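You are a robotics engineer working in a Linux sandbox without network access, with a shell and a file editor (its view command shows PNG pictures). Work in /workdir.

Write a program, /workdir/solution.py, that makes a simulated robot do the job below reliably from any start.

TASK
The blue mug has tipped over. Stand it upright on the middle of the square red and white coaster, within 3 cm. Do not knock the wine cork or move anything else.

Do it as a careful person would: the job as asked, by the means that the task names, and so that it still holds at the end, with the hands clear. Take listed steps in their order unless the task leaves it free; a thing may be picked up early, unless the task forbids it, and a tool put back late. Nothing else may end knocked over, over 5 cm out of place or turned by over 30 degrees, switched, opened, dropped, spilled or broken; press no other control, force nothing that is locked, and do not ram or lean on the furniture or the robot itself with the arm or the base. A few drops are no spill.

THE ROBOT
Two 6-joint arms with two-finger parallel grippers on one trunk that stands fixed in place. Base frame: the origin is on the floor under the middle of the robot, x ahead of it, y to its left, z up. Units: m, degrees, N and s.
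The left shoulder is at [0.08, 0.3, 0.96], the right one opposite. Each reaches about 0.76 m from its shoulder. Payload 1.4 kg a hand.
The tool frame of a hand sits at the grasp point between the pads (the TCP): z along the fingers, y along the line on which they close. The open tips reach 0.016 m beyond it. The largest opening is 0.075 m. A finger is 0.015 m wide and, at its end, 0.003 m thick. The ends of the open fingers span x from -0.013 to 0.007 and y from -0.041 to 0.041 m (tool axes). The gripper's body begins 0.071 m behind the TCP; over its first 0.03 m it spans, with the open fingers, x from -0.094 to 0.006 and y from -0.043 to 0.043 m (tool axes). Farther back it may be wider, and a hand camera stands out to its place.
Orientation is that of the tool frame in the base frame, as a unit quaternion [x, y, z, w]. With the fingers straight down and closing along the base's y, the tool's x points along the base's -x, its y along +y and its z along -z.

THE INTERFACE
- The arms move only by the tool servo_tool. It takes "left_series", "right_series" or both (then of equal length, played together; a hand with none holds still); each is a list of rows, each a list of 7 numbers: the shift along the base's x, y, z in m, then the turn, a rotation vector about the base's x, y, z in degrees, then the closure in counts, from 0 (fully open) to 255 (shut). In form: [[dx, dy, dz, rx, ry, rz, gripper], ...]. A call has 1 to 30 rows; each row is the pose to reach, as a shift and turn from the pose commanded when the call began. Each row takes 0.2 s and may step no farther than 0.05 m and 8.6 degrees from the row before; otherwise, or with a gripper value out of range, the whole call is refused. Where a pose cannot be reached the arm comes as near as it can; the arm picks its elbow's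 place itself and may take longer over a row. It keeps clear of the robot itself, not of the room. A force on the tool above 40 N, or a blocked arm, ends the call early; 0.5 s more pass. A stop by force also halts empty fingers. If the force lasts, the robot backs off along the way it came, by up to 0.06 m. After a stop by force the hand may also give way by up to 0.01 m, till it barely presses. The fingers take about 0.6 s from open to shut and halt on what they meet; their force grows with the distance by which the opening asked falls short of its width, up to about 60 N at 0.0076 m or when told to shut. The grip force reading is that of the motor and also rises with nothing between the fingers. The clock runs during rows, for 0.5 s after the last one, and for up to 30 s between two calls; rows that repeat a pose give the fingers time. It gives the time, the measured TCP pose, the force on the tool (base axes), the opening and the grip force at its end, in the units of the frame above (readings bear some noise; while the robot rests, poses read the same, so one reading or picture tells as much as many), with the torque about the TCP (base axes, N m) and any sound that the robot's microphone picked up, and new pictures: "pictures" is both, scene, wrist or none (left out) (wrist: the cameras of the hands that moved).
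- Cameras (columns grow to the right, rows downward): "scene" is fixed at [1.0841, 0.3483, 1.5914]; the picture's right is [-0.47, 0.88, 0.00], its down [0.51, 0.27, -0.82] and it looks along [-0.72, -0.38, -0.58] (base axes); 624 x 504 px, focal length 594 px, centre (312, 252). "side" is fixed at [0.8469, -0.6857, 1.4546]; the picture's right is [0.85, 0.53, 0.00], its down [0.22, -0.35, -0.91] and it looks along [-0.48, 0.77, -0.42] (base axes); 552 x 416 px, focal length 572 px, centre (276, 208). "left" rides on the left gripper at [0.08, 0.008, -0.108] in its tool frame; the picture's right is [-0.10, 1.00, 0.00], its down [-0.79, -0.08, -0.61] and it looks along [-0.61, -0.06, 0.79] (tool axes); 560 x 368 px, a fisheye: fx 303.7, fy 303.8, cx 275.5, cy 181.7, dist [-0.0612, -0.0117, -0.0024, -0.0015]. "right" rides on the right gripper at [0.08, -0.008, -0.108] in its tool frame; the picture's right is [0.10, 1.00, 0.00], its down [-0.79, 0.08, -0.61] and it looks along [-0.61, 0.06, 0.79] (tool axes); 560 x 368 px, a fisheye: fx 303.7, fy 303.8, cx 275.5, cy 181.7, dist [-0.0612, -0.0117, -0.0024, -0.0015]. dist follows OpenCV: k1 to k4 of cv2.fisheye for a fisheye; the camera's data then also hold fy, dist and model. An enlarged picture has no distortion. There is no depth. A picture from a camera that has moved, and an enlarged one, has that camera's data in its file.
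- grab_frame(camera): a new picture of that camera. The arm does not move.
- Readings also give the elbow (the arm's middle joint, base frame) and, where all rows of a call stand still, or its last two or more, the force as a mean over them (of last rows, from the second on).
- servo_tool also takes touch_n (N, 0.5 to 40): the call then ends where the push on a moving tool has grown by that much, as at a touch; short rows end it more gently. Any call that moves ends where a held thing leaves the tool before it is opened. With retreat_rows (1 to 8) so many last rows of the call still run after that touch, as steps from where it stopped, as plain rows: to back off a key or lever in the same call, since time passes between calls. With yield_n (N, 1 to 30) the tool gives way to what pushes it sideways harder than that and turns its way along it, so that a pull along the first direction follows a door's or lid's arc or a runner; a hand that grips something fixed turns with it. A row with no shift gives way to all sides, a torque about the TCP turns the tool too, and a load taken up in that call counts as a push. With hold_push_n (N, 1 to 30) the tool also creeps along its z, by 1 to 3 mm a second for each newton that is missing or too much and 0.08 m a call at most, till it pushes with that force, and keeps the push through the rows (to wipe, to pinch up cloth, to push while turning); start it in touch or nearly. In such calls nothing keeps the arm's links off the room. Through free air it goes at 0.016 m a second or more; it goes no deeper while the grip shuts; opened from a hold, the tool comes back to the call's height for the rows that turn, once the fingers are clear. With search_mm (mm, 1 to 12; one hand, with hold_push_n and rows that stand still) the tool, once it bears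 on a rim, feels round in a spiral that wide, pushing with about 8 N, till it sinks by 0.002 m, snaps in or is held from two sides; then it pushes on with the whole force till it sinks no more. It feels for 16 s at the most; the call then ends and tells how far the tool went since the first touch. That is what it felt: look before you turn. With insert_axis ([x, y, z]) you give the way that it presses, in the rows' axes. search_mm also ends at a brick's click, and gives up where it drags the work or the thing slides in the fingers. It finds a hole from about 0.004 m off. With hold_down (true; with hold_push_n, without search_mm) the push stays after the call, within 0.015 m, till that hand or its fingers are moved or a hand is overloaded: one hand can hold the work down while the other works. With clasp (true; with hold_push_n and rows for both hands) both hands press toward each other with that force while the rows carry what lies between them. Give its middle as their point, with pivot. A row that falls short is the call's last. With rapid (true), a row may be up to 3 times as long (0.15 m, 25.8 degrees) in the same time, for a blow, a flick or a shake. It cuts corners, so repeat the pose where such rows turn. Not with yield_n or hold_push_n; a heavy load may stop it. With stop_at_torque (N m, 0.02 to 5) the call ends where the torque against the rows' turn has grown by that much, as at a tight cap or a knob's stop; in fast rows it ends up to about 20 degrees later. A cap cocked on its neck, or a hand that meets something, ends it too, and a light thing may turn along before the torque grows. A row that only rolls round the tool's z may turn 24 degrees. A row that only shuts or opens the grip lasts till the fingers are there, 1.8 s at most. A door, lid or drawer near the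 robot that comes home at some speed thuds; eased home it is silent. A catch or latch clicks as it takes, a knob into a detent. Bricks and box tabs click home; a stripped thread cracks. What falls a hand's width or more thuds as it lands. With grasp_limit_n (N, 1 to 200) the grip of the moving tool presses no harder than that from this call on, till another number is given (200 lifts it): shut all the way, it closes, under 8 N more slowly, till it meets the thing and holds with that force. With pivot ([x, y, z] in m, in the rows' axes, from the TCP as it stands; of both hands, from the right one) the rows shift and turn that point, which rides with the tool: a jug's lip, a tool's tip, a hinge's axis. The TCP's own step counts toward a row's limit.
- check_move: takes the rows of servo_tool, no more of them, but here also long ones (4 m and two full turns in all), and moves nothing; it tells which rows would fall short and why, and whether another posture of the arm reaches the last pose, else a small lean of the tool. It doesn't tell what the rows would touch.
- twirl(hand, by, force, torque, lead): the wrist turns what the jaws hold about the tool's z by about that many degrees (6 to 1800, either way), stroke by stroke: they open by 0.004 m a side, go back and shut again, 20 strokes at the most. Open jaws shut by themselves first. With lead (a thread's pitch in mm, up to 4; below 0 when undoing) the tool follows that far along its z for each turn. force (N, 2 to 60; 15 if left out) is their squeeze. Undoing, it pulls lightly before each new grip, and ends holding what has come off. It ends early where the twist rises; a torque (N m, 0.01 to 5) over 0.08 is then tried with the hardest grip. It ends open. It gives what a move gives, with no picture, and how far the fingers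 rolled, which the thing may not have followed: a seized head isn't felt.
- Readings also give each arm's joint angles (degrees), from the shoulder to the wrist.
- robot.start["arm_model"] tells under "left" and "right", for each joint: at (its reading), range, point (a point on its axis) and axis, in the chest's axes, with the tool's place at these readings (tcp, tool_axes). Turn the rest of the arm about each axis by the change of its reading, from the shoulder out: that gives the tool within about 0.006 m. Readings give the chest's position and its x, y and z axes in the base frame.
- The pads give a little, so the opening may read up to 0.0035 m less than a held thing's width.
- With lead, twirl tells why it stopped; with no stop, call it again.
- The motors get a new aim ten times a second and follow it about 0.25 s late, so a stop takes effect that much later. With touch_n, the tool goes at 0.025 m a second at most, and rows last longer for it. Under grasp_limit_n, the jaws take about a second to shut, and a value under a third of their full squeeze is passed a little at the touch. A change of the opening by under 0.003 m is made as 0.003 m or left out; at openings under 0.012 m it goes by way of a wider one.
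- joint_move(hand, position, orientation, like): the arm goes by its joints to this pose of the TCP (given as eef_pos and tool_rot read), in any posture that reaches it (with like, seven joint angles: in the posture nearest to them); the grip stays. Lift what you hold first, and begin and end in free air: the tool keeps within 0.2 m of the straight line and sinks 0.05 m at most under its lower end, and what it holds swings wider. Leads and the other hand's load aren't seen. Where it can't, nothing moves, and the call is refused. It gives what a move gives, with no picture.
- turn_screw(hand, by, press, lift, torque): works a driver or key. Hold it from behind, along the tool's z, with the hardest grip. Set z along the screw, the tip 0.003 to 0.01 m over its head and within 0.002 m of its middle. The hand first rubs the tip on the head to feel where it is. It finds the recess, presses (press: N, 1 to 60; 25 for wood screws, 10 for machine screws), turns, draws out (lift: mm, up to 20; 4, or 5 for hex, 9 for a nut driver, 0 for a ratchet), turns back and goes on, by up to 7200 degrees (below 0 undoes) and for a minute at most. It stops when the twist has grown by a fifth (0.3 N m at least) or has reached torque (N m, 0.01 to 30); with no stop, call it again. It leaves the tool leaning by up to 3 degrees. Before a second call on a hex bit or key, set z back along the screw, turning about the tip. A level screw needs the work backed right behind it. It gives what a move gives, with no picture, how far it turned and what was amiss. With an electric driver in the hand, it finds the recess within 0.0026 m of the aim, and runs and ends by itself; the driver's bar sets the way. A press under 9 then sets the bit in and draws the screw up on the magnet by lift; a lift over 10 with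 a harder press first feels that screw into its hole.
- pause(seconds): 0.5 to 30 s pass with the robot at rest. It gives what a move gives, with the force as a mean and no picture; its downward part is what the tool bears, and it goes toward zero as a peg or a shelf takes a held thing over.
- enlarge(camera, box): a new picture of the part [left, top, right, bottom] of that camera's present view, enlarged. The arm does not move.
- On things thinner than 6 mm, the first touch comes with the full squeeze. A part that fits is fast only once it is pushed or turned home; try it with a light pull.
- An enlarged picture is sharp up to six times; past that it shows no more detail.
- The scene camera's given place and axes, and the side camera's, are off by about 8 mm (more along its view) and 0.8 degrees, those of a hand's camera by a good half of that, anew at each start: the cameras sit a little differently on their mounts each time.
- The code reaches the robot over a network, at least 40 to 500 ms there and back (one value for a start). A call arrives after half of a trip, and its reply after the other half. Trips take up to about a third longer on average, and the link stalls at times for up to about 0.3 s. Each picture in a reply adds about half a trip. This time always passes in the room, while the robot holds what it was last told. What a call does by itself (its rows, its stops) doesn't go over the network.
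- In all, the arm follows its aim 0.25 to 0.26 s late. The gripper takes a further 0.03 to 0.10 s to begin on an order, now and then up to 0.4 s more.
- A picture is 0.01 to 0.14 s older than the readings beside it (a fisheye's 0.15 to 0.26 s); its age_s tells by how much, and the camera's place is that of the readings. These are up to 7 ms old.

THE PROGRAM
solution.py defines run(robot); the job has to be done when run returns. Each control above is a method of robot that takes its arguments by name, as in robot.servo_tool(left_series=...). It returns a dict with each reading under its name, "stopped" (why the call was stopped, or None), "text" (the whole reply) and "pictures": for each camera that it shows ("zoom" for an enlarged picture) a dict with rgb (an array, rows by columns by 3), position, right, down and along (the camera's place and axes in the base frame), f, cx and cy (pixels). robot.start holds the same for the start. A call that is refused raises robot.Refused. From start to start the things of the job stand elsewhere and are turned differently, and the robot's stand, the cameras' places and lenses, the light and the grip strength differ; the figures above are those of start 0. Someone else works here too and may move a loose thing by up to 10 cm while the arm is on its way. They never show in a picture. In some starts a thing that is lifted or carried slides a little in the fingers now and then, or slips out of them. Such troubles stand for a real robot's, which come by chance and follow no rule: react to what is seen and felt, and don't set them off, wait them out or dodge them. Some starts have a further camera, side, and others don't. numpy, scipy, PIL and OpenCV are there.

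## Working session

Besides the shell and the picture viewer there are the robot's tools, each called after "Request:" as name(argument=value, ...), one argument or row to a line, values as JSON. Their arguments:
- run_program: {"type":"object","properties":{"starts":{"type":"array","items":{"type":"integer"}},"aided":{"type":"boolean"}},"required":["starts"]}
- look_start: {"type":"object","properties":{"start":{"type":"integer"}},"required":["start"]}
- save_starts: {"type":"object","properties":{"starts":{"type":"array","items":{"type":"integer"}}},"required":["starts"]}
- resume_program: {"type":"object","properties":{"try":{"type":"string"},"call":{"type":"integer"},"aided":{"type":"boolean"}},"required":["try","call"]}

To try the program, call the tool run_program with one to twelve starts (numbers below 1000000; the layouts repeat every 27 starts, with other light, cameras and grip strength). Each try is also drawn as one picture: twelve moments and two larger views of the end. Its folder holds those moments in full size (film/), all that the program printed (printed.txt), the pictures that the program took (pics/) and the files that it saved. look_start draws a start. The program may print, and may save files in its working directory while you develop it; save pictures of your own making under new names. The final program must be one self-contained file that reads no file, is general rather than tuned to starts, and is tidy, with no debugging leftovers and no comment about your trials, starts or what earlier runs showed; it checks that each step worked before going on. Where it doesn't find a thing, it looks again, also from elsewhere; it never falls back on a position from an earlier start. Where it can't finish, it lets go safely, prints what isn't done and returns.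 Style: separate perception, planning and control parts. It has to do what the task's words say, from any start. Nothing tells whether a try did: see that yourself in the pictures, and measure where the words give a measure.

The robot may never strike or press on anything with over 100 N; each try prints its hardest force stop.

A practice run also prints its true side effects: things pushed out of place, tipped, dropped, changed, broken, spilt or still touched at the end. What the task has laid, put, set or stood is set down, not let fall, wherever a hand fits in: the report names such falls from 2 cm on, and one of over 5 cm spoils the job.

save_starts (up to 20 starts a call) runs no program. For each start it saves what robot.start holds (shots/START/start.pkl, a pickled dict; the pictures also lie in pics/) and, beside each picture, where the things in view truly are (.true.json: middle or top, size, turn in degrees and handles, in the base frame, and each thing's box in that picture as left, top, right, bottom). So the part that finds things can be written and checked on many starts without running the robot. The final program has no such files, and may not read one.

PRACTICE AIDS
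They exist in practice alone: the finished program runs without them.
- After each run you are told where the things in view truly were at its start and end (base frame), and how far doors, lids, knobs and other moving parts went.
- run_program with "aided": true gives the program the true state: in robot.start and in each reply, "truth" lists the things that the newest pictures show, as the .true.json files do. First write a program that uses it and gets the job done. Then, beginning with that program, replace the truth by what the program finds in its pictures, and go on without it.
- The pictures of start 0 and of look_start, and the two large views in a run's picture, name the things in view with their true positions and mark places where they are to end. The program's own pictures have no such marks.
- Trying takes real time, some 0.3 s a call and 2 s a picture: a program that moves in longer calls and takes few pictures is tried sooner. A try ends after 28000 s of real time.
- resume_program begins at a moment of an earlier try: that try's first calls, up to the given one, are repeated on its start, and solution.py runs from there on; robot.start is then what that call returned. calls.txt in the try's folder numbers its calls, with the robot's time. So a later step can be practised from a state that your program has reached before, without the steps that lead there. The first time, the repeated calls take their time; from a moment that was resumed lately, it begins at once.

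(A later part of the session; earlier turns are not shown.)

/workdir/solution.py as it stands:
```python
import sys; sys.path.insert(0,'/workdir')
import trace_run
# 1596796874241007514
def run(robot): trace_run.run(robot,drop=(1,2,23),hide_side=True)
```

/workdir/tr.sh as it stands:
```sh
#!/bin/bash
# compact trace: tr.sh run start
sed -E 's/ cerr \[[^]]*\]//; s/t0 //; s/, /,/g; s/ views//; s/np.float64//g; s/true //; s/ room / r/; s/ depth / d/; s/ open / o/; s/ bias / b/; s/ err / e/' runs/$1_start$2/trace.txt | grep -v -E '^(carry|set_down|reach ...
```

Request:
run_program(
  starts=[54,55,56,57,58,59,60,61,62,63,64,50],
  aided=true,
)

```text
start 54: the program ran to its end; ended at 137 s after 129 calls; force stops 0; side effects: none; picture: runs/036_start54/film.png
truly, at the start (base frame, m): mug middle [0.618, -0.093, 0.931], turned -8.0 degrees; coaster middle [0.473, 0.121, 0.901], turned 43.0 degrees; wine cork middle [0.588, 0.265, 0.919], turned 58.0 degrees; lemon middle [0.562, -0.31, 0.95], turned -112.0 degrees; wooden board middle [0.57, -0.37, 0.911], turned -90.0 degrees; lime middle [0.577, -0.45, 0.945], turned -62.0 degrees; serving drawer middle [0.626, -0.185, 0.761], slid to 0.0 (shut 0.0, open 0.4); bar drawer middle [0.626, 0.5, 0.762], slid to 0.0 (shut 0.0, open 0.4); wooden spoon middle [0.702, 0.35, 0.908], turned 92.0 degrees
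truly, at the end (base frame, m): mug middle [0.492, 0.124, 0.949], turned 26.0 degrees; coaster middle [0.475, 0.12, 0.901], turned 44.0 degrees; wine cork middle [0.588, 0.265, 0.919], turned 58.0 degrees; lemon middle [0.562, -0.31, 0.95], turned -112.0 degrees; wooden board middle [0.57, -0.37, 0.911], turned -90.0 degrees
truly, parts that move: serving drawer slides from 0 (shut) to 400 (open) mm: 0 at the start, 0 to 0 on the way, 0 at the end; bar drawer slides from 0 (shut) to 400 (open) mm: 0 at the start, 0 to 0 on the way, 0 at the end; corkscrew worm turns from 0 (shut) to 90 (open) degrees: -0 at the start, -0 to -0 on the way, -0 at the end; corkscrew lever turns from 0 (shut) to 130 (open) degrees: 0 at the start, 0 to 0 on the way, 0 at the end
   slack at call 50 row 2 of 7 tilt 56
   convey failed t0 #53 true [578, -63] h0 tilt0
The mug stands on the middle of the coaster.
RESULT axis [0, -4] worst 17 tilt 0 surveys 3

start 55: the program ran to its end; ended at 105 s after 113 calls; force stops 0; side effects: none; picture: runs/036_start55/film.png
truly, at the start (base frame, m): mug middle [0.618, -0.043, 0.931], turned -8.0 degrees; coaster middle [0.506, 0.151, 0.901], turned -84.0 degrees; wine cork middle [0.635, 0.429, 0.919], turned 68.0 degrees; lemon middle [0.562, -0.26, 0.95], turned -112.0 degrees; wooden board middle [0.57, -0.32, 0.911], turned -90.0 degrees; lime middle [0.577, -0.4, 0.945], turned -62.0 degrees; serving drawer middle [0.626, -0.135, 0.761], slid to 0.0 (shut 0.0, open 0.4); wooden spoon middle [0.702, 0.4, 0.908], turned 92.0 degrees; bar drawer middle [0.626, 0.55, 0.762], slid to 0.0 (shut 0.0, open 0.4)
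truly, at the end (base frame, m): mug middle [0.519, 0.157, 0.949], turned 27.0 degrees; coaster middle [0.506, 0.151, 0.901], turned -84.0 degrees; wine cork middle [0.635, 0.429, 0.919], turned 68.0 degrees; lemon middle [0.562, -0.26, 0.95], turned -112.0 degrees; wooden board middle [0.57, -0.32, 0.911], turned -90.0 degrees
truly, parts that move: serving drawer slides from 0 (shut) to 400 (open) mm: 0 at the start, 0 to 0 on the way, 0 at the end; bar drawer slides from 0 (shut) to 400 (open) mm: 0 at the start, 0 to 0 on the way, 0 at the end; corkscrew worm turns from 0 (shut) to 90 (open) degrees: -0 at the start, -0 to -0 on the way, -0 at the end; corkscrew lever turns from 0 (shut) to 130 (open) degrees: 0 at the start, 0 to 0 on the way, 0 at the end
   slack at call 51 row 1 of 8 tilt 59
   convey failed t0 #54 true [573, -51] h0 tilt0
The mug stands on the middle of the coaster.
RESULT axis [-4, -3] worst 14 tilt 0 surveys 3

start 56: the program ran to its end; ended at 152 s after 134 calls; force stops 0; side effects: none; picture: runs/036_start56/film.png
truly, at the start (base frame, m): mug middle [0.618, -0.043, 0.931], turned -8.0 degrees; coaster middle [0.476, 0.375, 0.901], turned 36.0 degrees; wine cork middle [0.646, 0.389, 0.919], turned 89.0 degrees; lemon middle [0.562, -0.26, 0.95], turned -112.0 degrees; wooden board middle [0.57, -0.32, 0.911], turned -90.0 degrees; lime middle [0.577, -0.4, 0.945], turned -62.0 degrees; serving drawer middle [0.626, -0.135, 0.761], slid to 0.0 (shut 0.0, open 0.4); wooden spoon middle [0.702, 0.4, 0.908], turned 92.0 degrees; bar drawer middle [0.626, 0.55, 0.762], slid to 0.0 (shut 0.0, open 0.4)
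truly, at the end (base frame, m): mug middle [0.483, 0.382, 0.949], turned 46.0 degrees; coaster middle [0.476, 0.375, 0.901], turned 36.0 degrees; wine cork middle [0.646, 0.389, 0.919], turned 89.0 degrees; lemon middle [0.562, -0.26, 0.95], turned -112.0 degrees
truly, parts that move: serving drawer slides from 0 (shut) to 400 (open) mm: 0 at the start, 0 to 0 on the way, 0 at the end; bar drawer slides from 0 (shut) to 400 (open) mm: 0 at the start, 0 to 0 on the way, 0 at the end; corkscrew worm turns from 0 (shut) to 90 (open) degrees: -0 at the start, -0 to -0 on the way, -0 at the end; corkscrew lever turns from 0 (shut) to 130 (open) degrees: 0 at the start, 0 to 0 on the way, 0 at the end
   slack at call 50 row 3 of 7 tilt 86
   convey failed t0 #53 true [582, 6] h1 tilt89
The mug stands on the middle of the coaster.
RESULT axis [-6, -7] worst 10 tilt 0 surveys 3

start 57: the program ran to its end; ended at 133 s after 134 calls; force stops 0; side effects: none; picture: runs/036_start57/film.png
truly, at the start (base frame, m): mug middle [0.618, -0.093, 0.931], turned -8.0 degrees; coaster middle [0.462, 0.35, 0.901], turned 137.0 degrees; wine cork middle [0.63, 0.513, 0.919], turned -48.0 degrees; lemon middle [0.562, -0.31, 0.95], turned -112.0 degrees; wooden board middle [0.57, -0.37, 0.911], turned -90.0 degrees; lime middle [0.577, -0.45, 0.945], turned -62.0 degrees; serving drawer middle [0.626, -0.185, 0.761], slid to 0.0 (shut 0.0, open 0.4); bar drawer middle [0.626, 0.5, 0.762], slid to 0.0 (shut 0.0, open 0.4); wooden spoon middle [0.702, 0.35, 0.908], turned 92.0 degrees
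truly, at the end (base frame, m): mug middle [0.474, 0.359, 0.949], turned 40.0 degrees; coaster middle [0.462, 0.35, 0.901], turned 137.0 degrees; wine cork middle [0.63, 0.513, 0.919], turned -48.0 degrees; lemon middle [0.562, -0.31, 0.95], turned -112.0 degrees
truly, parts that move: serving drawer slides from 0 (shut) to 400 (open) mm: 0 at the start, 0 to 0 on the way, 0 at the end; bar drawer slides from 0 (shut) to 400 (open) mm: 0 at the start, 0 to 0 on the way, 0 at the end; corkscrew worm turns from 0 (shut) to 90 (open) degrees: -0 at the start, -0 to -0 on the way, -0 at the end; corkscrew lever turns from 0 (shut) to 130 (open) degrees: 0 at the start, 0 to 0 on the way, 0 at the end
   slack at call 47 row 2 of 6 tilt 88
   convey failed t0 #50 true [608, -38] h1 tilt89
The mug stands on the middle of the coaster.
RESULT axis [-3, -3] worst 15 tilt 0 surveys 3

start 58: the program ran to its end; ended at 107 s after 118 calls; force stops 0; side effects: none; picture: runs/036_start58/film.png
truly, at the start (base frame, m): mug middle [0.568, -0.093, 0.931], turned -8.0 degrees; coaster middle [0.5, 0.08, 0.901], turned -25.0 degrees; wine cork middle [0.415, 0.194, 0.919], turned -121.0 degrees; lemon middle [0.512, -0.31, 0.95], turned -112.0 degrees; wooden board middle [0.52, -0.37, 0.911], turned -90.0 degrees; lime middle [0.527, -0.45, 0.945], turned -62.0 degrees; serving drawer middle [0.576, -0.185, 0.761], slid to 0.0 (shut 0.0, open 0.4); wooden spoon middle [0.652, 0.35, 0.908], turned 92.0 degrees; bar drawer middle [0.576, 0.5, 0.762], slid to 0.0 (shut 0.0, open 0.4)
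truly, at the end (base frame, m): mug middle [0.508, 0.087, 0.949], turned 44.0 degrees; coaster middle [0.5, 0.08, 0.901], turned -25.0 degrees; wine cork middle [0.415, 0.194, 0.919], turned -121.0 degrees; lemon middle [0.512, -0.31, 0.95], turned -112.0 degrees; wooden board middle [0.52, -0.37, 0.911], turned -90.0 degrees; lime middle [0.527, -0.45, 0.945], turned -62.0 degrees
truly, parts that move: serving drawer slides from 0 (shut) to 400 (open) mm: 0 at the start, 0 to 0 on the way, 0 at the end; bar drawer slides from 0 (shut) to 400 (open) mm: 0 at the start, 0 to 0 on the way, 0 at the end; corkscrew worm turns from 0 (shut) to 90 (open) degrees: -0 at the start, -0 to -0 on the way, -0 at the end; corkscrew lever turns from 0 (shut) to 130 (open) degrees: 0 at the start, 0 to 0 on the way, 0 at the end
   slack at call 47 row 0 of 8 tilt 82
   convey failed t0 #50 true [571, -130] h0 tilt0
The mug stands on the middle of the coaster.
RESULT axis [-6, -6] worst 11 tilt 0 surveys 3

start 59: the program ran to its end; ended at 109 s after 114 calls; force stops 0; side effects: none; picture: runs/036_start59/film.png
truly, at the start (base frame, m): mug middle [0.568, -0.093, 0.931], turned -8.0 degrees; coaster middle [0.418, 0.226, 0.901], turned -145.0 degrees; wine cork middle [0.509, 0.426, 0.919], turned 96.0 degrees; lemon middle [0.512, -0.31, 0.95], turned -112.0 degrees; wooden board middle [0.52, -0.37, 0.911], turned -90.0 degrees; lime middle [0.527, -0.45, 0.945], turned -62.0 degrees; serving drawer middle [0.576, -0.185, 0.761], slid to 0.0 (shut 0.0, open 0.4); wooden spoon middle [0.652, 0.35, 0.908], turned 92.0 degrees; bar drawer middle [0.576, 0.5, 0.762], slid to 0.0 (shut 0.0, open 0.4)
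truly, at the end (base frame, m): mug middle [0.431, 0.229, 0.949], turned 10.0 degrees; coaster middle [0.418, 0.226, 0.901], turned -145.0 degrees; wine cork middle [0.509, 0.426, 0.919], turned 96.0 degrees; lemon middle [0.512, -0.31, 0.95], turned -112.0 degrees; wooden board middle [0.52, -0.37, 0.911], turned -90.0 degrees
truly, parts that move: serving drawer slides from 0 (shut) to 400 (open) mm: 0 at the start, 0 to 0 on the way, 0 at the end; bar drawer slides from 0 (shut) to 400 (open) mm: 0 at the start, 0 to 0 on the way, 0 at the end
   slack at call 41 row 2 of 6 tilt 87
   convey failed t0 #44 true [547, -50] h1 tilt89
The mug stands on the middle of the coaster.
RESULT axis [-6, 0] worst 13 tilt 0 surveys 3

start 60: the program ran to its end; ended at 299 s after 225 calls; force stops 0; side effects: none; picture: runs/036_start60/film.png
truly, at the start (base frame, m): mug middle [0.668, -0.093, 0.931], turned -8.0 degrees; coaster middle [0.512, 0.06, 0.901], turned 123.0 degrees; wine cork middle [0.621, 0.207, 0.919], turned 147.0 degrees; lemon middle [0.612, -0.31, 0.95], turned -112.0 degrees; wooden board middle [0.62, -0.37, 0.911], turned -90.0 degrees; lime middle [0.627, -0.45, 0.945], turned -62.0 degrees; serving drawer middle [0.676, -0.186, 0.761], slid to 0.0 (shut 0.0, open 0.4); wooden spoon middle [0.752, 0.35, 0.908], turned 92.0 degrees; bar drawer middle [0.676, 0.5, 0.762], slid to 0.0 (shut 0.0, open 0.4)
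truly, at the end (base frame, m): mug middle [0.554, 0.14, 0.948], turned -4.0 degrees; coaster middle [0.512, 0.06, 0.901], turned 123.0 degrees; wine cork middle [0.621, 0.207, 0.919], turned 147.0 degrees; red wine bottle middle [0.804, 0.07, 1.049], turned -102.0 degrees; lemon middle [0.612, -0.31, 0.95], turned -112.0 degrees; wooden spoon middle [0.752, 0.35, 0.908], turned 92.0 degrees; serving drawer middle [0.676, -0.186, 0.761], slid to 0.0 (shut 0.0, open 0.4)
truly, parts that move: serving drawer slides from 0 (shut) to 400 (open) mm: 0 at the start, 0 to 0 on the way, 0 at the end; bar drawer slides from 0 (shut) to 400 (open) mm: 0 at the start, 0 to 0 on the way, 0 at the end; corkscrew worm turns from 0 (shut) to 90 (open) degrees: -0 at the start, -0 to -0 on the way, -0 at the end; corkscrew lever turns from 0 (shut) to 130 (open) degrees: 0 at the start, 0 to 0 on the way, 0 at the end
   slack at call 46 row 0 of 6 tilt 87
   convey failed t0 #61 true [531, 143] h11 tilt1
   !! STOPPED call 68 stopped in row 20 (left hand): the arm was blocked; the commanded pose is now the measured one | []
   !! STOPPED call 78 stopped in row 14 (left hand): the arm was blocked; the commanded pose is now the measured one | []
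   reach failed t94 #78 true [535, 143] h0 tilt2
   !! STOPPED call 79 stopped in row 17 (left hand): the arm was blocked; the commanded pose is now the measured one | []
   !! STOPPED call 90 stopped in row 14 (left hand): the arm was blocked; the commanded pose is now the measured one | []
   reach failed t117 #90 true [535, 143] h0 tilt2
   reach failed t0 #104 true [535, 143] h0 tilt2
   reach failed t0 #118 true [535, 143] h0 tilt2
   reach failed t0 #132 true [535, 143] h0 tilt2
   reach failed t0 #146 true [535, 143] h0 tilt2
   reach failed t0 #160 true [535, 143] h0 tilt2
   reach failed t0 #174 true [535, 143] h0 tilt2
   reach failed t0 #193 true [535, 143] h0 tilt2
   reach failed t0 #207 true [535, 143] h0 tilt2
   reach failed t0 #221 true [535, 143] h0 tilt2
Not done: the mug stands, but not on the middle of the coaster.
RESULT axis [23, 83] worst 92 tilt 2 surveys 13

start 61: the program ran to its end; ended at 115 s after 114 calls; force stops 0; side effects: none; picture: runs/036_start61/film.png
truly, at the start (base frame, m): mug middle [0.618, -0.093, 0.931], turned -8.0 degrees; coaster middle [0.523, 0.229, 0.901], turned 22.0 degrees; wine cork middle [0.625, 0.228, 0.919], turned -37.0 degrees; lemon middle [0.562, -0.31, 0.95], turned -112.0 degrees; wooden board middle [0.57, -0.37, 0.911], turned -90.0 degrees; lime middle [0.577, -0.45, 0.945], turned -62.0 degrees; serving drawer middle [0.626, -0.185, 0.761], slid to 0.0 (shut 0.0, open 0.4); bar drawer middle [0.626, 0.5, 0.762], slid to 0.0 (shut 0.0, open 0.4); wooden spoon middle [0.702, 0.35, 0.908], turned 92.0 degrees
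truly, at the end (base frame, m): mug middle [0.536, 0.227, 0.949], turned 40.0 degrees; coaster middle [0.523, 0.229, 0.901], turned 22.0 degrees; wine cork middle [0.625, 0.228, 0.919], turned -37.0 degrees; lemon middle [0.562, -0.31, 0.95], turned -112.0 degrees
truly, parts that move: serving drawer slides from 0 (shut) to 400 (open) mm: 0 at the start, 0 to 0 on the way, 0 at the end; bar drawer slides from 0 (shut) to 400 (open) mm: 0 at the start, 0 to 0 on the way, 0 at the end; corkscrew worm turns from 0 (shut) to 90 (open) degrees: -0 at the start, -0 to -0 on the way, -0 at the end; corkscrew lever turns from 0 (shut) to 130 (open) degrees: 0 at the start, 0 to 0 on the way, 0 at the end
   slack at call 41 row 3 of 7 tilt 89
   convey failed t0 #44 true [599, -63] h1 tilt89
The mug stands on the middle of the coaster.
RESULT axis [-2, -14] worst 14 tilt 0 surveys 3

start 62: the program ran to its end; ended at 522 s after 352 calls; force stops 0; side effects: none; picture: runs/036_start62/film.png
truly, at the start (base frame, m): mug middle [0.618, -0.093, 0.931], turned -8.0 degrees; coaster middle [0.51, 0.175, 0.901], turned -165.0 degrees; wine cork middle [0.441, 0.307, 0.919], turned 115.0 degrees; lemon middle [0.562, -0.31, 0.95], turned -112.0 degrees; wooden board middle [0.57, -0.37, 0.911], turned -90.0 degrees; lime middle [0.577, -0.45, 0.945], turned -62.0 degrees; serving drawer middle [0.626, -0.185, 0.761], slid to 0.0 (shut 0.0, open 0.4); bar drawer middle [0.626, 0.5, 0.762], slid to 0.0 (shut 0.0, open 0.4); wooden spoon middle [0.702, 0.35, 0.908], turned 92.0 degrees
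truly, at the end (base frame, m): mug middle [0.514, 0.172, 0.949], turned 37.0 degrees; coaster middle [0.51, 0.175, 0.901], turned -165.0 degrees; wine cork middle [0.441, 0.307, 0.919], turned 115.0 degrees; lemon middle [0.562, -0.31, 0.95], turned -112.0 degrees; wooden board middle [0.57, -0.37, 0.911], turned -90.0 degrees
truly, parts that move: serving drawer slides from 0 (shut) to 400 (open) mm: 0 at the start, 0 to 0 on the way, 0 at the end; bar drawer slides from 0 (shut) to 400 (open) mm: 0 at the start, 0 to 0 on the way, 0 at the end; corkscrew worm turns from 0 (shut) to 90 (open) degrees: -0 at the start, -0 to -0 on the way, -0 at the end; corkscrew lever turns from 0 (shut) to 130 (open) degrees: 0 at the start, 0 to 0 on the way, 0 at the end
   slack at call 53 row 3 of 9 tilt 65
   convey failed t0 #56 true [635, -119] h1 tilt89
   pick_up failed t0 #200 true [793, 17] h8 tilt80
   none plan_delivery 280
The mug stands on the middle of the coaster.
RESULT axis [-11, -14] worst 18 tilt 0 surveys 8

start 63: the program ran to its end; ended at 139 s after 117 calls; force stops 0; side effects: none; picture: runs/036_start63/film.png
truly, at the start (base frame, m): mug middle [0.618, -0.043, 0.931], turned -8.0 degrees; coaster middle [0.546, 0.323, 0.901], turned -47.0 degrees; wine cork middle [0.478, 0.433, 0.919], turned 52.0 degrees; wooden board middle [0.57, -0.32, 0.911], turned -90.0 degrees; lemon middle [0.562, -0.26, 0.95], turned -112.0 degrees; lime middle [0.577, -0.4, 0.945], turned -62.0 degrees; serving drawer middle [0.626, -0.135, 0.761], slid to 0.0 (shut 0.0, open 0.4); wooden spoon middle [0.702, 0.4, 0.908], turned 92.0 degrees; bar drawer middle [0.626, 0.55, 0.762], slid to 0.0 (shut 0.0, open 0.4)
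truly, at the end (base frame, m): mug middle [0.557, 0.321, 0.949], turned -10.0 degrees; coaster middle [0.546, 0.323, 0.901], turned -47.0 degrees; wine cork middle [0.478, 0.433, 0.919], turned 52.0 degrees; lemon middle [0.562, -0.26, 0.95], turned -112.0 degrees
truly, parts that move: serving drawer slides from 0 (shut) to 400 (open) mm: 0 at the start, 0 to 0 on the way, 0 at the end; bar drawer slides from 0 (shut) to 400 (open) mm: 0 at the start, 0 to 0 on the way, 0 at the end; corkscrew worm turns from 0 (shut) to 90 (open) degrees: -0 at the start, -0 to -0 on the way, -0 at the end; corkscrew lever turns from 0 (shut) to 130 (open) degrees: 0 at the start, 0 to 0 on the way, 0 at the end
   slack at call 42 row 3 of 7 tilt 89
   convey failed t0 #61 true [542, 206] h14 tilt5
The mug stands on the middle of the coaster.
RESULT axis [-8, 1] worst 11 tilt 0 surveys 3

start 64: the program ran to its end; ended at 122 s after 116 calls; force stops 0; side effects: none; picture: runs/036_start64/film.png
truly, at the start (base frame, m): mug middle [0.568, -0.143, 0.931], turned -8.0 degrees; coaster middle [0.541, -0.007, 0.901], turned -109.0 degrees; wine cork middle [0.578, 0.285, 0.919], turned 34.0 degrees; lemon middle [0.512, -0.36, 0.95], turned -112.0 degrees; wooden board middle [0.52, -0.42, 0.911], turned -90.0 degrees; lime middle [0.527, -0.5, 0.945], turned -62.0 degrees; serving drawer middle [0.576, -0.236, 0.761], slid to 0.0 (shut 0.0, open 0.4); bar drawer middle [0.576, 0.45, 0.762], slid to 0.0 (shut 0.0, open 0.4); wooden spoon middle [0.652, 0.3, 0.908], turned 92.0 degrees
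truly, at the end (base frame, m): mug middle [0.557, 0.004, 0.949], turned 26.0 degrees; coaster middle [0.541, -0.007, 0.901], turned -109.0 degrees; wine cork middle [0.578, 0.285, 0.919], turned 34.0 degrees; lemon middle [0.512, -0.36, 0.95], turned -112.0 degrees; wooden board middle [0.52, -0.42, 0.911], turned -90.0 degrees; lime middle [0.527, -0.5, 0.945], turned -62.0 degrees
truly, parts that move: serving drawer slides from 0 (shut) to 400 (open) mm: 0 at the start, 0 to 0 on the way, 0 at the end; bar drawer slides from 0 (shut) to 400 (open) mm: 0 at the start, 0 to 0 on the way, 0 at the end; corkscrew worm turns from 0 (shut) to 90 (open) degrees: -0 at the start, -0 to -0 on the way, -0 at the end; corkscrew lever turns from 0 (shut) to 130 (open) degrees: 0 at the start, 0 to 0 on the way, 0 at the end
   slack at call 47 row 0 of 7 tilt 85
   convey failed t0 #50 true [578, -172] h1 tilt89
The mug stands on the middle of the coaster.
RESULT axis [-1, 3] worst 19 tilt 0 surveys 3

start 50: the program ran to its end; ended at 159 s after 112 calls; force stops 0; side effects: none; picture: runs/036_start50/film.png
truly, at the start (base frame, m): mug middle [0.668, -0.093, 0.931], turned -8.0 degrees; coaster middle [0.538, 0.097, 0.901], turned 101.0 degrees; wine cork middle [0.679, 0.151, 0.919], turned -28.0 degrees; lemon middle [0.612, -0.31, 0.95], turned -112.0 degrees; wooden board middle [0.62, -0.37, 0.911], turned -90.0 degrees; lime middle [0.627, -0.45, 0.945], turned -62.0 degrees; serving drawer middle [0.676, -0.186, 0.761], slid to 0.0 (shut 0.0, open 0.4); wooden spoon middle [0.752, 0.35, 0.908], turned 92.0 degrees; bar drawer middle [0.676, 0.5, 0.762], slid to 0.0 (shut 0.0, open 0.4)
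truly, at the end (base frame, m): mug middle [0.548, 0.108, 0.949], turned 49.0 degrees; coaster middle [0.538, 0.097, 0.901], turned 101.0 degrees; wine cork middle [0.679, 0.151, 0.919], turned -28.0 degrees; lemon middle [0.612, -0.31, 0.95], turned -112.0 degrees; wooden board middle [0.62, -0.37, 0.911], turned -90.0 degrees
truly, parts that move: serving drawer slides from 0 (shut) to 400 (open) mm: 0 at the start, 0 to 0 on the way, 0 at the end; bar drawer slides from 0 (shut) to 400 (open) mm: 0 at the start, 0 to 0 on the way, 0 at the end; corkscrew worm turns from 0 (shut) to 90 (open) degrees: -0 at the start, -0 to -0 on the way, -0 at the end; corkscrew lever turns from 0 (shut) to 130 (open) degrees: 0 at the start, 0 to 0 on the way, 0 at the end
   slack at call 50 row 3 of 7 tilt 58
   convey failed t0 #53 true [596, -95] h0 tilt0
The mug stands on the middle of the coaster.
RESULT axis [-2, -3] worst 15 tilt 0 surveys 3
```

```bash
cd /workdir && ./tr.sh 036 60 | cut -c1-170 | head -70
```

```text
survey True #7 [644,-138] h1 tilt89 e[5,1,-2] [0,1,0]
    steady ['scene','left','right'] corks [[628,208]] [621,207] bottles [[4,-2]]
pinch ('left',True,[-9,-34,77],'lean',(50.0))
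sight True #18 [644,-138] h1 tilt89 e[5,1,-2] [0,0,0] b[-2,4,-2,0,0,0] o48.0/0N r56/123
sight True #22 [644,-138] h1 tilt89 e[5,1,-2] [0,0,0] b[-2,8,-2,0,0,0] o48.0/0N r43/123
sight True #26 [644,-138] h1 tilt89 e[5,1,-2] [0,0,0] b[-1,8,-2,0,0,-1] o48.0/0N r45/123
sight True #30 [644,-138] h1 tilt89 e[5,1,-2] [0,0,0] b[0,9,-3,0,0,-1] o48.0/0N r66/123
track #37 [654,-139] h2 tilt88 e[4,0,-1] [1,-1,3] b[0,6,-5,0,1,-2] o9.4/50N r65/117 d31
track #41 [651,-138] h9 tilt87 e[5,1,-2] [1,0,3] b[1,6,-6,0,1,-2] o9.4/50N r64/119 d31
track #45 [651,-138] h29 tilt86 e[5,1,-1] [1,0,4] b[2,6,-6,0,1,-2] o9.4/50N r64/119 d31
track #49 [661,-88] h13 tilt63 e[5,0,0] [-1,2,19] b[0,4,-3,-1,0,-2] o5.5/49N r80/79 d12
track #53 [566,8] h15 tilt42 e[5,-2,1] [0,0,4] b[2,5,3,-1,-1,-1] o5.5/50N r127/114 d14
track #57 [536,74] h3 tilt23 e[6,-2,2] [1,5,5] b[3,3,4,-1,-1,-2] o5.5/50N r149/96 d11
track #61 [531,143] h11 tilt1 e[7,-2,1] [-2,1,2] b[2,0,5,-1,0,-2] o5.5/50N r131/57 d9
convey False #61 [531,143] h11 tilt1 e[7,-2,1] [-2,1,2] b[2,0,5,-1,0,-2] o5.5/50N r131/57 d9
track #65 [534,140] h0 tilt1 e[6,-3,2] [0,1,2] b[-1,-1,7,-1,0,-2] o5.5/50N r128/57 d7
let_go None t74 #67 [535,143] h0 tilt2 e[5,-3,3] [-3,1,2]
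survey True #71 [535,143] h0 tilt2 e[5,-3,2] [-2,2,2]
    steady ['scene','left','right'] corks [[632,208]] [621,207] bottles [[-4,-10]]
pinch ('left',True,[-4,34,78],'lean',(45.0))
reach False t94 #78 [535,143] h0 tilt2 e[5,-3,2] [-2,2,2] b[0,0,0,0,0,0] o48.0/0N r170/56
let_go None t94 #78 [535,143] h0 tilt2 e[5,-3,2] [-2,2,2]
survey True #83 [535,143] h0 tilt2 e[7,-3,1] [-3,2,2]
    steady ['scene','left','right'] corks [[632,208]] [621,207] bottles [[0,-6]]
pinch ('left',True,[-4,34,78],'lean',(45.0))
reach False t117 #90 [535,143] h0 tilt2 e[7,-3,1] [-3,2,2] b[0,0,0,0,0,0] o48.0/0N r164/56
let_go None t117 #90 [535,143] h0 tilt2 e[7,-3,1] [-3,2,2]
survey True #94 [535,143] h0 tilt2 e[7,-5,1] [-3,2,2]
    steady ['scene','left','right'] corks [[632,208]] [621,207] bottles [[4,-6]]
pinch ('left',True,[-4,34,78],'lean',(45.0))
sight False #104 [535,143] h0 tilt2 e[7,-5,1] [-3,2,2] b[0,0,0,0,0,0] o48.0/0N r158/56
reach False #104 [535,143] h0 tilt2 e[7,-5,1] [-3,2,2] b[0,0,0,0,0,0] o48.0/0N r158/56
let_go None #104 [535,143] h0 tilt2 e[7,-5,1] [-3,2,2]
survey True #108 [535,143] h0 tilt2 e[7,-5,1] [-2,3,34]
    steady ['scene','left','right'] corks [[632,208]] [621,207] bottles [[4,-6]]
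pinch ('left',True,[-13,-32,78],'lean',(45.0))
sight False #118 [535,143] h0 tilt2 e[7,-5,1] [-2,3,34] b[0,0,0,0,0,0] o48.0/0N r120/56
reach False #118 [535,143] h0 tilt2 e[7,-5,1] [-2,3,34] b[0,0,0,0,0,0] o48.0/0N r120/56
let_go None #118 [535,143] h0 tilt2 e[7,-5,1] [-2,3,34]
survey True #122 [535,143] h0 tilt2 e[7,-7,1] [-3,2,2]
    steady ['scene','left','right'] corks [[632,208]] [621,207] bottles [[4,-6]]
pinch ('left',True,[-4,34,78],'lean',(45.0))
sight False #132 [535,143] h0 tilt2 e[7,-7,1] [-3,2,2] b[0,0,0,0,0,0] o48.0/0N r118/56
reach False #132 [535,143] h0 tilt2 e[7,-7,1] [-3,2,2] b[0,0,0,0,0,0] o48.0/0N r118/56
let_go None #132 [535,143] h0 tilt2 e[7,-7,1] [-3,2,2]
survey True #136 [535,143] h0 tilt2 e[5,-5,2] [-3,2,2]
    steady ['scene','left','right'] corks [[632,208]] [621,207] bottles [[-12,-18]]
pinch ('left',True,[-4,34,78],'lean',(45.0))
sight False #146 [535,143] h0 tilt2 e[5,-5,2] [-3,2,2] b[0,0,0,0,0,0] o48.0/0N r116/56
reach False #146 [535,143] h0 tilt2 e[5,-5,2] [-3,2,2] b[0,0,0,0,0,0] o48.0/0N r116/56
let_go None #146 [535,143] h0 tilt2 e[5,-5,2] [-3,2,2]
survey True #150 [535,143] h0 tilt2 e[5,-6,2] [-2,2,3]
    steady ['scene','left','right'] corks [[636,212]] [621,207] bottles [[-4,-10]]
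pinch ('left',True,[-4,34,78],'lean',(45.0))
sight False #160 [535,143] h0 tilt2 e[5,-6,2] [-2,2,3] b[0,0,0,0,0,0] o48.0/0N r103/56
reach False #160 [535,143] h0 tilt2 e[5,-6,2] [-2,2,3] b[0,0,0,0,0,0] o48.0/0N r103/56
let_go None #160 [535,143] h0 tilt2 e[5,-6,2] [-2,2,3]
survey True #164 [535,143] h0 tilt2 e[7,-5,1] [-3,2,2]
    steady ['scene','left','right'] corks [[636,212]] [621,207] bottles [[-8,-14]]
pinch ('left',True,[-4,34,78],'lean',(45.0))
sight False #174 [535,143] h0 tilt2 e[7,-5,1] [-3,2,2] b[0,0,0,0,0,0] o48.0/0N r106/56
reach False #174 [535,143] h0 tilt2 e[7,-5,1] [-3,2,2] b[0,0,0,0,0,0] o48.0/0N r106/56
let_go None #174 [535,143] h0 tilt2 e[7,-5,1] [-3,2,2]
survey True #178 [535,143] h0 tilt2 e[8,-5,1] [-2,3,34]
    steady ['scene','right'] corks [[636,212]] [621,207] bottles [[0,-10]]
pinch ('left',True,[-13,-32,78],'lean',(45.0))
sight True #188 [535,143] h0 tilt2 e[8,-5,1] [-2,3,34] b[-3,-5,-1,-1,0,-1] o48.0/0N r186/56
sight False #193 [535,143] h0 tilt2 e[8,-5,1] [-2,3,34] b[-3,-5,-1,-1,0,-1] o48.0/0N r141/56
reach False #193 [535,143] h0 tilt2 e[8,-5,1] [-2,3,34] b[-3,-5,-1,-1,0,-1] o48.0/0N r141/56
let_go None #193 [535,143] h0 tilt2 e[8,-5,1] [-2,3,34]
```

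View /workdir/runs/036_start60/film.png

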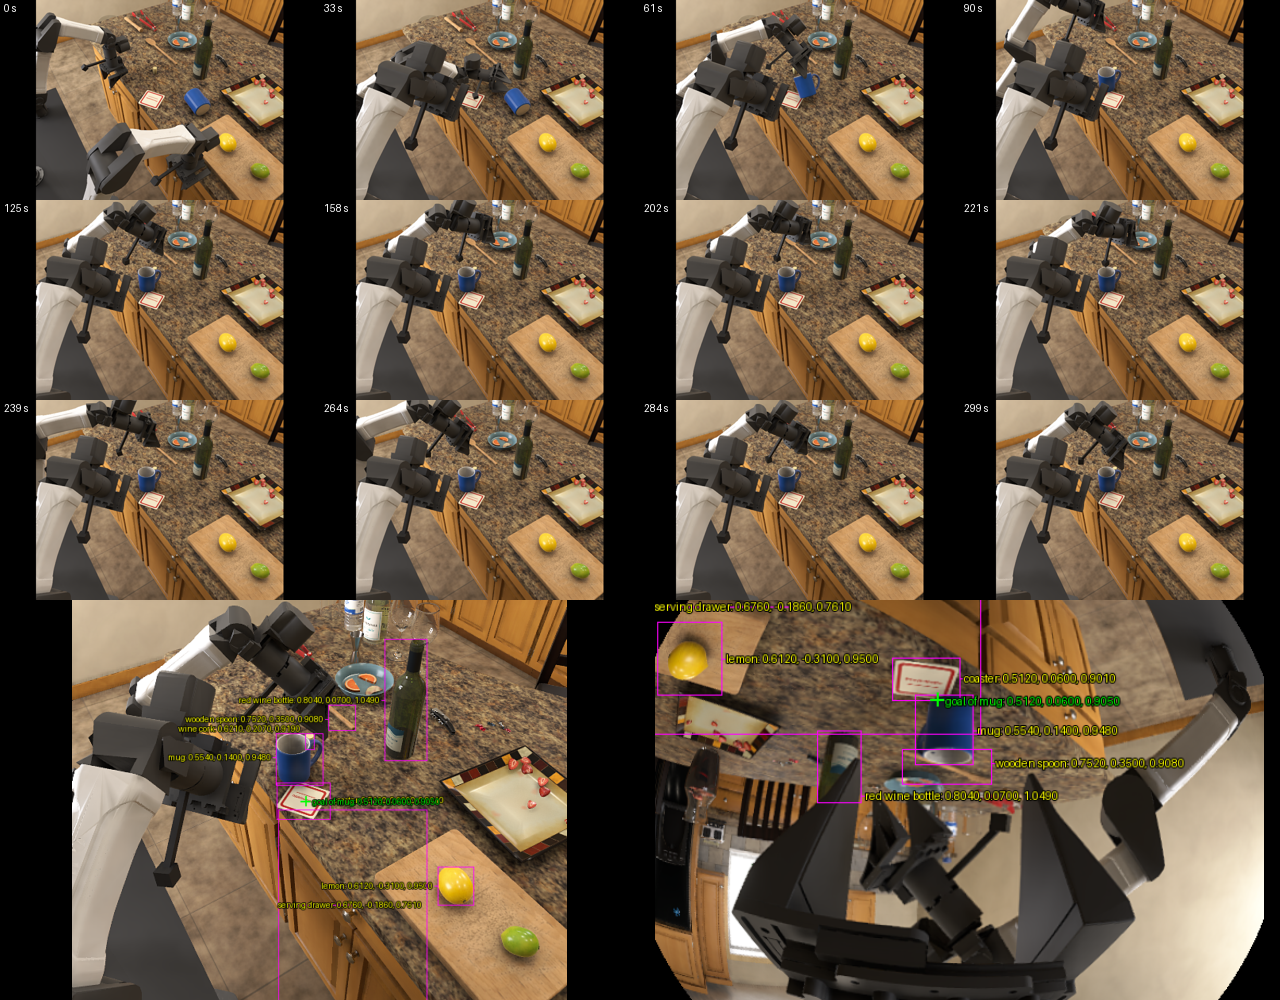

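```bash
cd /workdir && ls && wc -l parts/*.py && cat build.py && cat tr.sh
```

```text
__pycache__
build.py
built.py
cl.py
crops.py
dev.py
edit.py
exp_common.py
feas.py
grid.py
kin.py
kin0.py
mk_bench.py
mk_surveys.py
montage.py
old
parts
parts_v1
parts_v2
parts_v3
pics
reg.py
runs
sheet.py
shots
solution.py
solution_v1_44tries.py
solution_v2.py
spy.py
start0
t_bare.py
t_bare2.py
t_bench.py
t_bot.py
t_col.py
t_cork2.py
t_cork3.py
t_cork4.py
t_cork5.py
t_foot.py
t_front.py
t_mock.py
t_mouth.py
t_moved.py
t_mug.py
t_over.py
t_own.py
t_plan.py
t_posts.py
t_prop.py
t_refresh.py
t_reg.py
t_shape.py
t_things.py
t_track.py
t_upright.py
t_x.py
t_y.py
t_z.py
tr.sh
trace_run.py
v
vd.py
vlog.py
xl.py
   26 parts/0_head.py
  213 parts/1_geometry.py
  503 parts/2_perception.py
  303 parts/3_planning.py
  113 parts/4_control.py
  225 parts/5_task.py
 1383 total
import glob,sys
src="\n\n".join(open(f).read().rstrip("\n")+"\n" for f in sorted(glob.glob('/workdir/parts/*.py')))
open('/workdir/built.py','w').write(src)
open('/workdir/solution.py','w').write(src if sys.argv[1]=='final' else f"import sys; sys.path.insert(0,'/workdir')\nimport trace_run\n# {hash(src)}\ndef run(robot): trace_run.run(robot,{sys.argv[2] if len(sys.argv)>2 else ''})\n")
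#!/bin/bash
# compact trace: tr.sh run start
sed -E 's/ cerr \[[^]]*\]//; s/t0 //; s/, /,/g; s/ views//; s/np.float64//g; s/true //; s/ room / r/; s/ depth / d/; s/ open / o/; s/ bias / b/; s/ err / e/' runs/$1_start$2/trace.txt | grep -v -E '^(carry|set_down|reach True|pick_up True|convey True)' 
```

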